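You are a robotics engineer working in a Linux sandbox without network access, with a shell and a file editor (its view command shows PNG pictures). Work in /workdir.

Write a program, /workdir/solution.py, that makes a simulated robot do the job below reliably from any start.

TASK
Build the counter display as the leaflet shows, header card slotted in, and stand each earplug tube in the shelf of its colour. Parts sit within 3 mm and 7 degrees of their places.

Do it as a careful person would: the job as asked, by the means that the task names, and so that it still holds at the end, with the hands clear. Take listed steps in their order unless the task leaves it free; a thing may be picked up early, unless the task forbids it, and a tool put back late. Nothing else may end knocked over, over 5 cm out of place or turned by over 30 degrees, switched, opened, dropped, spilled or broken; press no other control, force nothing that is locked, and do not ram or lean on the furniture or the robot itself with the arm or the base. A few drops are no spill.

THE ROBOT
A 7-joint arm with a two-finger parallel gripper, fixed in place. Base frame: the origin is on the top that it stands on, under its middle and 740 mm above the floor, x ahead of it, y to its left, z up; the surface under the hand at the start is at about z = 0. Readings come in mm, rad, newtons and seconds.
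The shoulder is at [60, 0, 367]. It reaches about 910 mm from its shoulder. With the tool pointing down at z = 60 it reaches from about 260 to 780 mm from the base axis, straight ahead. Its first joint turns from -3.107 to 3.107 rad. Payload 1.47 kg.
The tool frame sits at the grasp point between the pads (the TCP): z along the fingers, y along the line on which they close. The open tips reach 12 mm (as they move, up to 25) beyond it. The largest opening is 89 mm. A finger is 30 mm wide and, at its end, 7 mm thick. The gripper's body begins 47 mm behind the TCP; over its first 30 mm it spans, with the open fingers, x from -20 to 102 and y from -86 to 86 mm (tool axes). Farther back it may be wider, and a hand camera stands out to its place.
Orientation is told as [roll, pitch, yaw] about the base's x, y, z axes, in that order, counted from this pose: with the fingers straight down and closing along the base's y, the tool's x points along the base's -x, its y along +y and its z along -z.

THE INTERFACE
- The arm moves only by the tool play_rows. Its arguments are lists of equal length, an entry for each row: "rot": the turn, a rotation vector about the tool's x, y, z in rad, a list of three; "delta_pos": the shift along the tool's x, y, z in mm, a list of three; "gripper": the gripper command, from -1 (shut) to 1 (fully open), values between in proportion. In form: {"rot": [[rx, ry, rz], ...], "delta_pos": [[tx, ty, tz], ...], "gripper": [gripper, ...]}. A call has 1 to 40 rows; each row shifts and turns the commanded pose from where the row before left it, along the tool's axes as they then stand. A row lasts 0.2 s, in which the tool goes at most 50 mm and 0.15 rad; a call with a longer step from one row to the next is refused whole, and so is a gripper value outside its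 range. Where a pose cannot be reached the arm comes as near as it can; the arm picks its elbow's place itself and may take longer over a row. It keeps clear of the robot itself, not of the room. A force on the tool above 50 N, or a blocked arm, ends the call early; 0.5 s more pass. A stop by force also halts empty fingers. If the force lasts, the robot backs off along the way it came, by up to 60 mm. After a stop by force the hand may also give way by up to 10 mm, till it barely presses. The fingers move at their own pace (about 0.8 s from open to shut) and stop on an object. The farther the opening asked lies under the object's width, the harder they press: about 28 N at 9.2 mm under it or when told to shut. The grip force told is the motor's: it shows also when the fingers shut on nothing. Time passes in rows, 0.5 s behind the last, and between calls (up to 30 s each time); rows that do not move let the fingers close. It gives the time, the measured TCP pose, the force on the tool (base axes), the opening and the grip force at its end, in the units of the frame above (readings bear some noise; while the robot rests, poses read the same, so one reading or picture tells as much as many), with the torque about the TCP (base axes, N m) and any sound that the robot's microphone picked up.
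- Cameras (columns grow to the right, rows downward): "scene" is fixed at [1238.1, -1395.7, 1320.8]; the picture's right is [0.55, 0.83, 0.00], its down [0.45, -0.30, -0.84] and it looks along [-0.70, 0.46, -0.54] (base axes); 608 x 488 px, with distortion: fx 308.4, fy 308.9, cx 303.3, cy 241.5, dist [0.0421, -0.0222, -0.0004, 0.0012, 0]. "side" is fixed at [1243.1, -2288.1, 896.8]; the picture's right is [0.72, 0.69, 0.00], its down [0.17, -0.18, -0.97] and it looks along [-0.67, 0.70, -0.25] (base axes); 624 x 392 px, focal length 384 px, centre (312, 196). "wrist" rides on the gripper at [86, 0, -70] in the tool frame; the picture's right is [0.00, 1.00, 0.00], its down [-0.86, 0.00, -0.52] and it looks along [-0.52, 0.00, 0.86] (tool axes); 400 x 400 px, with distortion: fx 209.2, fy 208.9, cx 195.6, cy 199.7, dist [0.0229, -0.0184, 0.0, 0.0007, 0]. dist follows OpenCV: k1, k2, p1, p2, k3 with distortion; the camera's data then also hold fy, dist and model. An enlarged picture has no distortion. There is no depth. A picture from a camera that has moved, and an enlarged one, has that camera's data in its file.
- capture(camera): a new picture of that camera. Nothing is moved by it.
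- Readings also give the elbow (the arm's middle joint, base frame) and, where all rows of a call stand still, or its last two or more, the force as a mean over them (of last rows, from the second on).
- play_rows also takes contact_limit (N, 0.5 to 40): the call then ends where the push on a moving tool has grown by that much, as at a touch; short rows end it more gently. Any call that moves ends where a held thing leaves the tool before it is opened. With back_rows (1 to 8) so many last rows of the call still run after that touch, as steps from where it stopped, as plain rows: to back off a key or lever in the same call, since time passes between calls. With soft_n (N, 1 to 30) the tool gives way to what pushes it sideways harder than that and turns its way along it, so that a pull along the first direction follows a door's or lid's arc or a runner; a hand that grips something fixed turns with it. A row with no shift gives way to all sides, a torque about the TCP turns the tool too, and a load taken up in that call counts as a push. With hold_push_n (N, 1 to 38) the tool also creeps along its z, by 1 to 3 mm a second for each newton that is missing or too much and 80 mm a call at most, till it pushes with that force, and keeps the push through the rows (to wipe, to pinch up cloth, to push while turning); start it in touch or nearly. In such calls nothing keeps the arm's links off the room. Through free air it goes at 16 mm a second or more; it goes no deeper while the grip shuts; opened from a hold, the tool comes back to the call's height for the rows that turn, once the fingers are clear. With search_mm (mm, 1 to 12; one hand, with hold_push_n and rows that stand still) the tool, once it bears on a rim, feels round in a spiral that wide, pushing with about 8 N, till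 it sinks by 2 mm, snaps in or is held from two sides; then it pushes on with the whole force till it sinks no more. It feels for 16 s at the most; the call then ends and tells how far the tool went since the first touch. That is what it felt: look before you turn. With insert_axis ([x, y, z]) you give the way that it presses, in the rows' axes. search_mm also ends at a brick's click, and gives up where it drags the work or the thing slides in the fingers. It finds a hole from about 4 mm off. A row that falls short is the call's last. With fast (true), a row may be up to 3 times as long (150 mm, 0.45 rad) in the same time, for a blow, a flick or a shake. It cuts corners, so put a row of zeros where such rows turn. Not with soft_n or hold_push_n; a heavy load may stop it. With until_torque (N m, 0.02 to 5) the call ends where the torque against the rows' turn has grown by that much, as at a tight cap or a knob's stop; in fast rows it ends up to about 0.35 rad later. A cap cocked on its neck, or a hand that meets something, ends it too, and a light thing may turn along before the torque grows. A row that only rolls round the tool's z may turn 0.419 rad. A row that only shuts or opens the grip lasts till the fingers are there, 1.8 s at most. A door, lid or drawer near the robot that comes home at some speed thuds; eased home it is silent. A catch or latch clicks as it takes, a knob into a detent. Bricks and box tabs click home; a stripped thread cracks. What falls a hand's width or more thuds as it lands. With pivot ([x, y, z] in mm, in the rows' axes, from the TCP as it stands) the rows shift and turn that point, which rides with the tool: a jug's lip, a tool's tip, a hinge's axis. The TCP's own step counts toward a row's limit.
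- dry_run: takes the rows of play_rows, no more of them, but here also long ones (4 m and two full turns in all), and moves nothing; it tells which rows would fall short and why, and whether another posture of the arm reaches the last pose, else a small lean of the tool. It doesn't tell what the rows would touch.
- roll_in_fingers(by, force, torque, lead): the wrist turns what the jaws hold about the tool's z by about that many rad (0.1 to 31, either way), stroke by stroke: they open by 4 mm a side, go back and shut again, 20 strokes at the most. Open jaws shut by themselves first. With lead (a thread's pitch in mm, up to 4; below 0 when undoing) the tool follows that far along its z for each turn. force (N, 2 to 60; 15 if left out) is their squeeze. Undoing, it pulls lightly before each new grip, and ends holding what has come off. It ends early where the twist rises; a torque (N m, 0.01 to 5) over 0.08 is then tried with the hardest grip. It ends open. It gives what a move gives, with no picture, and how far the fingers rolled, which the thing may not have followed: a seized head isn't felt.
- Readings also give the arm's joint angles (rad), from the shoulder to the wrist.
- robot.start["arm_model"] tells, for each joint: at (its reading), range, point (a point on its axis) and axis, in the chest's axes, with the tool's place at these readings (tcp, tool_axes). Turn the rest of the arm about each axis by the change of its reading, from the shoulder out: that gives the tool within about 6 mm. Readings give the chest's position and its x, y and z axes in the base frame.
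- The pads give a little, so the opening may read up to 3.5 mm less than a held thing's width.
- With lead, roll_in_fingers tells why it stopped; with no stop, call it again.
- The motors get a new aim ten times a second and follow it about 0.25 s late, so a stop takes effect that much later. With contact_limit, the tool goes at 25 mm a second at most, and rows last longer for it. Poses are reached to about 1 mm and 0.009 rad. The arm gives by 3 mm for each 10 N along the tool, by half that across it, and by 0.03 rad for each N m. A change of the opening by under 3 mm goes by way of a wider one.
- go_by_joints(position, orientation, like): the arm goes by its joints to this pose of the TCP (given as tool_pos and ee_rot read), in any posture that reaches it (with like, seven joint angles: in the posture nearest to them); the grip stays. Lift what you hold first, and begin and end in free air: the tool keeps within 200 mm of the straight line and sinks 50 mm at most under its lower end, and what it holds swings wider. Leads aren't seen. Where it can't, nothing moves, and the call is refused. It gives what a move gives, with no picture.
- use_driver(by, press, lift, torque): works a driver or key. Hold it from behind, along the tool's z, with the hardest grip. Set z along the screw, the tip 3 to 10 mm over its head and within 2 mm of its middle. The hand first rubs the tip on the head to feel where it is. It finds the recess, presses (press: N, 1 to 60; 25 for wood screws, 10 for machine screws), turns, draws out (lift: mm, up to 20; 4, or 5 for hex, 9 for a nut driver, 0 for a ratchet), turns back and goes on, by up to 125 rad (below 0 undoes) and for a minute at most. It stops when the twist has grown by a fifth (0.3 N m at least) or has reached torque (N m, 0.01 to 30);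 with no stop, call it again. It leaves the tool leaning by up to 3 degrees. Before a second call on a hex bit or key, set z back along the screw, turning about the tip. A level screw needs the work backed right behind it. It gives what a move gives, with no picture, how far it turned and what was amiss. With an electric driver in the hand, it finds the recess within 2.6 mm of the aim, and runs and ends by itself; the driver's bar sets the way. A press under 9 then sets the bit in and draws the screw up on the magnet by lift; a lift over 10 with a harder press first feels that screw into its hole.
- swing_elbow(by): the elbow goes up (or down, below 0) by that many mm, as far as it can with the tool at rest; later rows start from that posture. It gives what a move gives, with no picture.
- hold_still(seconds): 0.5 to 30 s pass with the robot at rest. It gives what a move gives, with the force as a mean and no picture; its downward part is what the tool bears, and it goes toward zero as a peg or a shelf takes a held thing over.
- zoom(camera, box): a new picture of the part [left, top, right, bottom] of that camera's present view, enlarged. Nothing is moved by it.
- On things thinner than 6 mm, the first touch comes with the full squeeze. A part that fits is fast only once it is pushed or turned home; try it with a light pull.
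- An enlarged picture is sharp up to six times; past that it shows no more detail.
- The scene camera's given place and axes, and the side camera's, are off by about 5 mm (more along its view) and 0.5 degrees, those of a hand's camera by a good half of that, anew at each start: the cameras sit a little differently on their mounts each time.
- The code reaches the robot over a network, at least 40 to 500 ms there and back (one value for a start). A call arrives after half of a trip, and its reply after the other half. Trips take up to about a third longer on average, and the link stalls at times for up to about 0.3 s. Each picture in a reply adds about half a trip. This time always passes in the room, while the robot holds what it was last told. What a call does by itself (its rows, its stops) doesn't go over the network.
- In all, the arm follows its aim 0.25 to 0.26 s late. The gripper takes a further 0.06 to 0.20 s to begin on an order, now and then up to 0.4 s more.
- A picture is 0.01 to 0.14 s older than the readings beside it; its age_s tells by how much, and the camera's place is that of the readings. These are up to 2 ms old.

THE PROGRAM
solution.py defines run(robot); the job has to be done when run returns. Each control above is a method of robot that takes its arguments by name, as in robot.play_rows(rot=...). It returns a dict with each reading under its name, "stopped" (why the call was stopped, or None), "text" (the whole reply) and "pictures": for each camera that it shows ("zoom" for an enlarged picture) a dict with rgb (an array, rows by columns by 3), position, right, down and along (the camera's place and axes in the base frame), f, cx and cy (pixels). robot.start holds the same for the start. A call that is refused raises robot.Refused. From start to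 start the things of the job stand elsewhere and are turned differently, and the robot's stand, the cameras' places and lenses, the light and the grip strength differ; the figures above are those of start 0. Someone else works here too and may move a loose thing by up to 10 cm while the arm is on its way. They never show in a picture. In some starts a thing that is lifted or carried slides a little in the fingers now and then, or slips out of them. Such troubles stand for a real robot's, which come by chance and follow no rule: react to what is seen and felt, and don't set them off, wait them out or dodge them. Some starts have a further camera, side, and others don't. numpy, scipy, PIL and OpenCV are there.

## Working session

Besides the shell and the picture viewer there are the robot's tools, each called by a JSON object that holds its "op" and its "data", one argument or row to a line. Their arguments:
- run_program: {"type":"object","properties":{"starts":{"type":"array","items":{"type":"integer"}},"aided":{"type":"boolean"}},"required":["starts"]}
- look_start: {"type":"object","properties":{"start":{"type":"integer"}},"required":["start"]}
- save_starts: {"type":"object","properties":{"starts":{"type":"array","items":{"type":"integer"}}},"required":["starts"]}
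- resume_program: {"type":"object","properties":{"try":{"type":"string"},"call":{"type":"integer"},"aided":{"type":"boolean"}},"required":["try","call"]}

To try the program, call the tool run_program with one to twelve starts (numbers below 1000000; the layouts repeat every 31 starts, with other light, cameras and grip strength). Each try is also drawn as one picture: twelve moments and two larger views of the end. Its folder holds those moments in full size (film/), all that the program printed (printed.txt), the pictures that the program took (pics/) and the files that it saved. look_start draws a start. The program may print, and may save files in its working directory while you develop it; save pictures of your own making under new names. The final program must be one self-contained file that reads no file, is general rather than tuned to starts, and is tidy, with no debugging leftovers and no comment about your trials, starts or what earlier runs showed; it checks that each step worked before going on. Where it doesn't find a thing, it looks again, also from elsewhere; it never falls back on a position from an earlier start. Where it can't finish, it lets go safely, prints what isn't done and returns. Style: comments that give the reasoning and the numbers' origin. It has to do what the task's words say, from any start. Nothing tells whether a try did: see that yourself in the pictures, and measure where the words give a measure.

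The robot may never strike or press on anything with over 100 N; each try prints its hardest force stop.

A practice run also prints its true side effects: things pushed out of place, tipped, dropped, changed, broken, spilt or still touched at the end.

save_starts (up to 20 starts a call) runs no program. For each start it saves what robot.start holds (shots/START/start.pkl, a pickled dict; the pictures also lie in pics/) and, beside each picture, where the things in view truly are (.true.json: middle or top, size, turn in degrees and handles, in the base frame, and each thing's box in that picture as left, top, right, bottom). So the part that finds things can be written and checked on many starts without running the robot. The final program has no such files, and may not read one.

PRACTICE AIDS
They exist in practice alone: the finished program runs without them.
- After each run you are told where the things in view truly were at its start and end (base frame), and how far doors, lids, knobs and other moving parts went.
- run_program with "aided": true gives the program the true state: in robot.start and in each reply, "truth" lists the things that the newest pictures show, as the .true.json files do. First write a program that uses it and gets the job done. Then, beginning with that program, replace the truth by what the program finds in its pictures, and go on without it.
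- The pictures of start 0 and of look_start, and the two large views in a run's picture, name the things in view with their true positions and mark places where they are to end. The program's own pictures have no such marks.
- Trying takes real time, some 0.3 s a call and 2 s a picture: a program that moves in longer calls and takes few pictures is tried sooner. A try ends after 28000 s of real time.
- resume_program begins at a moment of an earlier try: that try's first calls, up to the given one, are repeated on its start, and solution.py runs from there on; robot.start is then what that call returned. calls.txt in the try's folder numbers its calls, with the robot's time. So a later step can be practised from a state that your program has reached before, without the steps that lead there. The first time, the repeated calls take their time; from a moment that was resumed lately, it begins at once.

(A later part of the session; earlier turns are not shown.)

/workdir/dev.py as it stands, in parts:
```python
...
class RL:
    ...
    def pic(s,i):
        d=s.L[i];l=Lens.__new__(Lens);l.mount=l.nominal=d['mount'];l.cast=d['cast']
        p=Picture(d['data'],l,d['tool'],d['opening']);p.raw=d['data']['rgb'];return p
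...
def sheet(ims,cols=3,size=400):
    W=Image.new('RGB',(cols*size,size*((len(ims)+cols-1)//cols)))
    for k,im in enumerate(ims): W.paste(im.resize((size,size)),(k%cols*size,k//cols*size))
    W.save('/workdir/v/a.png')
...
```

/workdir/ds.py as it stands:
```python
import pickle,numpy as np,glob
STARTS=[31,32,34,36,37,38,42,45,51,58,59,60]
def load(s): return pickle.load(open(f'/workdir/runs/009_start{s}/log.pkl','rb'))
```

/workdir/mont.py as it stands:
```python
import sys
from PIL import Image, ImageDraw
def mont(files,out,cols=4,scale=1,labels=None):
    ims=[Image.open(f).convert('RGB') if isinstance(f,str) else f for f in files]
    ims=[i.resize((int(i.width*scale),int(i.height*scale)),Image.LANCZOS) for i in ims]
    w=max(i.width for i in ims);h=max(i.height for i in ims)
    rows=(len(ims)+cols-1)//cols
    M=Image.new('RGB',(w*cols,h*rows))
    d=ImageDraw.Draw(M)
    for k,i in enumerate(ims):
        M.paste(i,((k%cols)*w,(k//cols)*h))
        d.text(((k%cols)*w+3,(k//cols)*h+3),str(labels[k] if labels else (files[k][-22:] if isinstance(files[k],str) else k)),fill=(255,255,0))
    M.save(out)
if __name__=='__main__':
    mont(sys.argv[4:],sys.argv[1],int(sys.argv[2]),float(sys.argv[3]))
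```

```bash
cd /workdir && grep -n -A4 "lies\|level_within\|width\|across" src_013/e_parts.py | head -80; cat feas.py; cat summ.py
```

```text
55:    width, boxes = 0.0, NOTHING
56-    slack = (13.0, 8.0)  # by how much the fingers open wider than it: as a rule, and where it is tight
57:    across = EY          # the axis along which the fingers close on it
58-    seated_within = 2.0  # how near to its full depth it has to get
59-    depth = 0.0          # how far it goes down from where it may first touch the display
60-    rests = (0.0,)       # turns about its x in which a search for it begins
61:    lies = ()            # how it can be put down: its axes, the height of its origin, a cost
62-
63-    def __init__(self, colour=None, T=None):
64-        self.colour, self.pose, self.placed = colour, T, False
65-
--
75:    """Origin in the middle of its foot, x across its thickness, y towards the post."""
76:    width, depth = 5.0, PLINTH_TOP - SLOT_FLOOR
77-    boxes = Boxes.of(*[(-2.5, 2.5, y - 19, 65, 0, z) for y, z in STEPS],
78-                     *[(-2.5, 2.5, y - 8, y + 8, z, z + 14) for y, z in STEPS], (-2.5, 2.5, 49, 65, 74, 130))
79-    corners = block(-2.5, 2.5, -65, 40, 20, 90)
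80:    across, seated_within = EX, 7.0
81-
82-    def shapes(self, T):
83-        """Seen along the steps, the upright faces of tabs and steps are darker than the level ones."""
84-        faces = [(y - 8, z, z + 14) for y, z in STEPS] + [(y - 19, z - 25, z) for y, z in STEPS[1:]]
--
90:    width, depth = 3.0, 40.0
91-    boxes = Boxes.of((-95, 95, -1.5, 1.5, 12, 80), (-50, 50, -1.5, 1.5, 0, 12))
92-    corners = block(-95, 95, -1.5, 1.5, 12, 80)
93-    seated_within = 7.0
94-
--
107:    width, depth = 2 * SHELF_HALF[1], 14.0
108:    lies, level_within = [(np.eye(3), SHELF_HALF[2], 0.0)], 0.05
109-    boxes = Boxes([np.eye(4)], [SHELF_HALF])
110-    corners = prism([corner * (SHELF_HALF[:2] - 3) + corner * np.abs(arc) for corner in SIGNS[:4, 1:]
111-                     for arc in circle(3, 12)[:4]], -SHELF_HALF[2], SHELF_HALF[2])
112-    inside = np.array(list(itertools.product(np.linspace(-86, 86, 9), (-13, 0, 13), [SHELF_HALF[2] - 1])))
--
136:    width, depth = 2 * TUBE_RADIUS, HOLE_DEPTH
137:    lies = [(np.eye(3), TUBE_HALF, 0.0)] + [(turn(EY * way * np.pi / 2), TUBE_RADIUS, 5.0) for way in (1, -1)]
138-    boxes = Boxes.of((-8.3, 8.3, -8.3, 8.3, -TUBE_HALF, TUBE_HALF), (-4, 4, -4, 4, TUBE_HALF, TUBE_HALF + 7))
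139-    corners = np.vstack([prism(circle(TUBE_RADIUS - 0.3), 0.9 - TUBE_HALF, TUBE_HALF - 1.0),
140-                         prism(circle(TUBE_RADIUS - 1.2), -TUBE_HALF, TUBE_HALF)])
141-    inside = np.vstack([prism(circle(6.5, 4), -20, 20), prism(circle(6.5, 4), -7, 7), prism([(0, 0)], -14, 14)])
--
144:    rests, level_within = (0.0, 0.0, 0.9, np.pi / 2), 0.15
145-
146-    def alike(self, T):
147:        """Turned about its axis; if it leans or lies, beginning where its y is level."""
148-        first = np.arctan2(T[2, 1], T[2, 0]) if T[2, 2] < 0.98 else 0.0
149-        return np.array([T @ pose(axes=turn(EZ * (first + i * np.pi / 12))) for i in range(24)])
150-
151-    def shapes(self, T):
from dev import *
import json
def world(i):
    th={}
    for f in glob.glob(f'shots/{i}/pics/*.true.json'):
        for t in json.load(open(f))['things']: th[(t['name'],tuple(t['centre']))]=t
    th=list(th.values());s=pickle.load(open(f'shots/{i}/start.pkl','rb'))
    h=[t for t in th if t['name'] in('display plinth','display board','header card')][0]
    B=level(0,0,np.radians(h['yaw']));B[:2,3]=np.array(h['centre'][:2])-(B[:2,:2]@([-210,112] if h['name']=='header card' else [0,0]))
    l=[t for t in th if t['name']=='display leaflet']
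    L=level(*l[0]['centre'][:2],np.radians(l[0]['yaw']))@level(0,-77,0) if l else B@level(-20,190,0)
    w=World(Kinematics(s),B);w.follow(L,COLOURS)
    sh=[t for t in th if t['name']=='display shelf'];tu=[t for t in th if t['name']=='earplug tube']
    for S,t in zip(w.shelves,sh):
        S.pose=level(*t['centre'][:2],np.radians(t['yaw']),t['centre'][2]-.5*(t['centre'][2] in(8,19)));a=np.radians(t.get('tilt',0))
        if a>0:
            opts=[S.pose@pose(axes=turn(e*a*g)) for g in(1,-1) for e in((EX,) if a>.2 else (EY,))]
            S.pose=max(opts,key=lambda T:S.boxes.clearance([T],w.floor+w.solids(*w.shelves))[0])
    for S,t in zip(w.tubes,tu):
        a=np.radians(t.get('tilt',0));S.pose=level(*t['centre'][:2],np.radians(t['yaw']),t['centre'][2])
        if a>1.5: S.pose=S.pose@pose(axes=turn(EY*a*np.random.choice([1,-1])))
        elif a>0: S.pose=pose(S.pose[:3,3],B[:3,:3]@turn(-EX*a))
        S.pose=S.pose@pose((0,0,-3.5))
    return w
def desc(w,T):
    return f"{np.round(apply(inv(w.board),T[:3,3])).astype(int)} lean{np.arccos(min(1,-T[2,2])):.2f}".replace('  ',' ')
if __name__=='__main__':
  for i in [int(a) for a in sys.argv[1:]] or range(31):
    np.random.seed(i);w=world(i);o=[];t0=time.time()
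    for th in w.parts+w.tubes:
        if th.pose is None: continue
        for k in range(3):
            g=w.plan(th)
            if g is None: o.append(f'NONE {th} {np.round(apply(inv(w.board),th.pose[:3,3]))}');th.pose=w.seats(th)[0];th.placed=True;break
            pl,c=w.best_place(th,g.hold,w.seats(th),lambda:w.spots(th),w.solids(th))
            if g.cost>1.2: o.append(f"{th} {desc(w,g.frame@g.hold.tool)} c{g.cost:.1f} o{g.opening:.0f} h{g.hold.cost:.1f}>{'F' if pl.final else 'S'} {desc(w,pl.pose@g.hold.tool)}")
            th.pose=pl.pose
            if pl.final:
                th.placed=True
                if th in w.tubes: th.pose=pose(th.pose[:3,3],w.board[:3,:3])
                break
    print(i,round(time.time()-t0),' | '.join(o),flush=True)
import sys,glob,re
# summ.py RUN : one block of anomalies per start
for d in sorted(glob.glob(f'/workdir/runs/{sys.argv[1]}*')):
    try: L=open(d+'/log.txt').read().split('\n')
    except Exception: print(d,'no log');continue
    s=int(d.split('start')[1]);o=[]
    for l in L:
        l=re.sub(' +',' ',l.strip())
        if '!!!!' in l: o.append(l.replace('!!!! ','').replace('Trying again: ','').replace('the ','')[:90])
        elif 'REFUSED' in l or 'Error' in l or 'play_rows' in l or 'go_by' in l: o.append(l[:110])
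    print(f'{s} (L{s%31})',f"srch{sum('pushsearch' in l for l in L)}",' | '.join(o),L[-2].strip()[-28:])
```

View /workdir/start0/pics/000_scene.png

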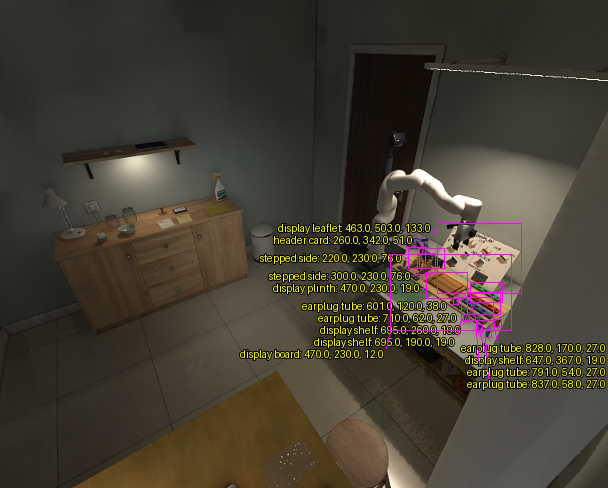

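```bash
cd /workdir && cat > t.py <<'E'
from dev import *
R=RL('013_start100')
print([ (i,d['tag']) for i,d in enumerate(R.L)][:30], len(R.L))
ims=[Image.fromarray(np.clip(R.pic(i).raw*1.4,0,255).astype(np.uint8)) for i in (4,8,12,len(R.L)-1)]
R=RL('013_start117')
ii=[i for i,d in enumerate(R.L) if 'survey' in d['tag']]
ims+=[Image.fromarray(np.clip(R.pic(i).raw*1.4,0,255).astype(np.uint8)) for i in (ii[4],ii[6])]
sheet(ims,3,420)
E
python3 t.py; cat runs/013_start100*/log.txt | head -60
```

```text
[(0, 'get_bearings'), (1, 'get_bearings'), (2, 'get_bearings'), (3, 'get_bearings'), (4, 'get_bearings'), (5, 'get_bearings'), (6, 'get_bearings'), (7, 'get_bearings'), (8, 'get_bearings'), (9, 'get_bearings'), (10, 'get_bearings'), (11, 'get_bearings'), (12, 'get_bearings'), (13, 'get_bearings'), (14, 'get_bearings'), (15, 'get_bearings/locate/find_cap'), (16, 'get_bearings/locate/find_cap'), (17, 'look_in_hand'), (18, 'inspect'), (19, 'look_in_hand'), (20, 'inspect'), (21, 'pick/look_again'), (22, 'look_in_hand'), (23, 'inspect'), (24, 'pick/look_again'), (25, 'look_in_hand'), (26, 'inspect'), (27, 'pick/look_again'), (28, 'look_in_hand'), (29, 'inspect')] 200
    32    REFUSED go_by_joints it found no way there; nothing moved
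    77   cap 6.7 [ 254.4 -163.6    9.7] tilt88v yaw-177 [err [-0.3  0.4  0.6] tilt 92/90]
    80   cap 7.2 [367.7 -53.1   9.1] tilt89v yaw-88 [err [-0.4  0.6 -0. ] tilt 91/90]
    80 LOCATE 11 red shelf [257.3  29.5  18.5] tilt0 yaw4; green shelf [254.4 169.9  15.6] tilt5 yaw87; blue shelf [225.3 -39.8  18.5] tilt0 yaw-0; blue tube [ -75.  -152.9   23.5] tilt0 yaw-64; blue tube [ 307.9 -181.3   23.5] tilt0 yaw54; blue tube [107.2 118.4  34.5] tilt0 yaw-139; green tube [ 131.6 -111.1   34.5] tilt0 yaw111; green tube [ 254.4 -163.6    9.7] tilt88v yaw-177; green tube [-297.9    2.2   34.5] tilt0 yaw157; red tube [-133.4  -37.8   34.5] tilt0 yaw9; red tube [367.7 -53.1   9.1] tilt89v yaw-88; red tube [ -28.9 -171.1   23.5] tilt0 yaw25
    80 PICK side [-170.   -0.   11.] tilt0 yaw0 tool [-170.   17.   92.] tilt0v yaw-90 cost 0.1 open 18.0 
   105   picked 4.9
   105 PUT side final [74.9  0.  16.1] tilt0 yaw-0 tool [75.  17.2 97. ] tilt0v yaw-90
   111   inhand #17 22/83 38 used [0. 0. 0.] 0.0 [err [-0.9  0.7  0.1] tilt 0/0]
   115   home True -0.2 [ 0.5  0.1 -0.2]
   124   sits #18 side True [74.9 -0.8 16.1] tilt0 yaw0 [err [-0.3 -1.5  0.1] tilt 0/0] plinth [-0.1 -0.9  0.1]
   124 PICK side [-250.   -0.   11.] tilt0 yaw0 tool [-250.   17.   92.] tilt0v yaw-90 cost 0.7 open 18.0 
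   144   picked 4.9
   144 PUT side final [-75.1  -1.   16.1] tilt0 yaw0 tool [-75.1  15.5  97.3] tilt0v yaw-90
   150   inhand #19 36/83 38 used [0. 0. 0.] 0.0 [err [-0.3 -0.  -0.1] tilt 0/0]
   154     push  z -7.6 F [-2.8, -0.8, 9.6]
   157   home True 7.4 [ 0.4  1.3 -0.2]
   166   sits #20 side True [-74.6  -0.8  16.1] tilt0 yaw0 [err [ 0.  -1.4  0.1] tilt 0/0] plinth [ 0.4 -0.7  0.1]
   166 PICK red shelf [257.3  29.5  18.5] tilt0 yaw4 tool [257.3  29.5  38.5] tilt0v yaw4 cost 0.0 open 47.0 
   182   again #21 279/287 [ 0.1 -0.3  0. ] [err [ 0.7  1.  -0.5] tilt 0/0]
   189   picked 34.2
   189 PUT red shelf final [  0.4 -46.7  47.6] tilt0 yaw0 tool [  0.6 -46.7  67.4] tilt0v yaw0
   195   inhand #22 423/444 2 used [0. 0. 0.] 0.0 [err [ 0.3 -0.6  0.4] tilt 0/0]
   200   home True -1.2 [-0.1  0.1 -1.2]
   209   sits #23 red shelf True [  0.1 -47.8  47.6] tilt0 yaw-0 [err [ 0.5 -1.   0.6] tilt 0/0] plinth [ 0.2 -1.2  0.1]
   209 PICK green shelf [254.4 169.9  15.6] tilt5 yaw87 tool [254.3 171.8  35.4] tilt5v yaw87 cost 0.0 open 47.0 
   228   again #24 257/287 [0.  0.4 0.4] [err [ 0.   0.5 -0. ] tilt 5/5]
   236   picked 34.1
   236 PUT green shelf final [ 0.2 -9.2 72.6] tilt0 yaw0 tool [ 0.3 -9.2 92.9] tilt0v yaw0
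   243   inhand #25 345/471 38 used [0. 0. 0.] 0.0 [err [0.8 0.  0.7] tilt 0/0]
   248   home True -1.0 [ 0.1  0.3 -1. ]
   257   sits #26 green shelf True [-0.2 -9.9 72.6] tilt0 yaw0 [err [ 0.2 -1.3  0.6] tilt 0/0] plinth [ 0.1 -0.4  0.1]
   257 PICK blue shelf [225.3 -39.8  18.5] tilt0 yaw-0 tool [225.3 -39.8  38.5] tilt0v yaw-0 cost 0.0 open 47.0 
   274   again #27 281/287 [ 0.4 -0.2  0. ] [err [ 0.6  0.6 -0.5] tilt 0/0]
   280   picked 34.2
   280 PUT blue shelf final [ 0.1 29.6 97.6] tilt0 yaw-180 tool [  0.4  29.6 117.7] tilt0v yaw-180
   289   inhand #28 341/477 38 used [-0.5 -0.4 -0.5] 0.2 [err [-0.9 -0.6 -0.1] tilt 0/1]
   293   home True -0.7 [ 0.5 -0.  -0.7]
   303   sits #29 blue shelf True [ 0.7 29.2 97.6] tilt0 yaw-180 [err [-0.3 -0.5  0.6] tilt 0/0] plinth [ 0.3 -0.5  0.1]
   303 PICK header card [-210.  112.   11.] tilt0 yaw0 tool [-210.  112.   91.] tilt0v yaw0 cost 0.0 open 16.0 
   327   picked 2.7
   327 PUT header card final [ 0.2 56.5 94.1] tilt0 yaw0 tool [  0.5  56.5 174.1] tilt0v yaw0
   333   inhand #30 111/153 38 used [0. 0. 0.] 0.0 [err [-0.2 -0.1 -0.4] tilt 0/0]
   338   home True -0.4 [-0.3 -0.1 -0.4]
   347   sits #31 header card True [ 0.5 56.  94.1] tilt0 yaw0 [err [ 1.  -0.5  0.1] tilt 0/0] plinth [ 0.7 -1.   0.1]
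   347 PICK blue tube [ -75.  -152.9   23.5] tilt0 yaw-64 tool [ -72.9 -154.3   48. ] tilt11v yaw-34 cost 0.1 open 31.0 
   355   again #32 48/55 [ 0.1 -0.4 -0. ] [err [ 0.6 -0.2 -0. ] tilt 0/0]
   361   picked 18.1
   361 PUT blue tube final [-38.7  28.4 116.6] tilt0 yaw-90 tool [-38.7  26.1 141.3] tilt12v yaw-90
   365   inhand #33 67/121 38 used [0. 0. 0.] 0.0 [err [ 0.3 -0.3 -0.1] tilt 0/0]
   370   home True -0.3 [ 0.4 -0.4 -0.3]
   379   sits #34 blue tube True [-39.   28.2 116.6] tilt0 yaw-90 [err [-0.4  0.1  0.1] tilt 0/0] plinth [ 0.4 -1.2  0.1]
   379 PICK blue tube [ 307.9 -181.3   23.5] tilt0 yaw54 tool [ 307.9 -181.3   48. ] tilt0v yaw-21 cost -0.0 open 31.0 
   389   again #35 48/49 [0.1 0.5 0. ] [err [1. 0. 0.] tilt 0/0]
   396   picked 18.0
   396 PUT blue tube final [ 41.1  28.1 116.6] tilt0 yaw-90 tool [ 41.1  27.6 141.2] tilt0v yaw-90
   400   inhand #36 71/113 38 used [0. 0. 0.] 0.0 [err [ 0.2 -0.   0. ] tilt 0/0]
   406   home True -0.2 [ 0.7  0.4 -0.2]
   415   sits #37 blue tube True [ 41.   28.5 116.6] tilt0 yaw-90 [err [0.4 0.3 0.1] tilt 0/0] plinth [ 0.2 -0.8  0.1]
   415 PICK blue tube [107.2 118.4  34.5] tilt0 yaw-139 tool [107.2 118.4  59. ] tilt0v yaw-79 cost 0.6 open 31.0 
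   424 !!!! Trying again: the blue tube is no longer where it was seen.
```

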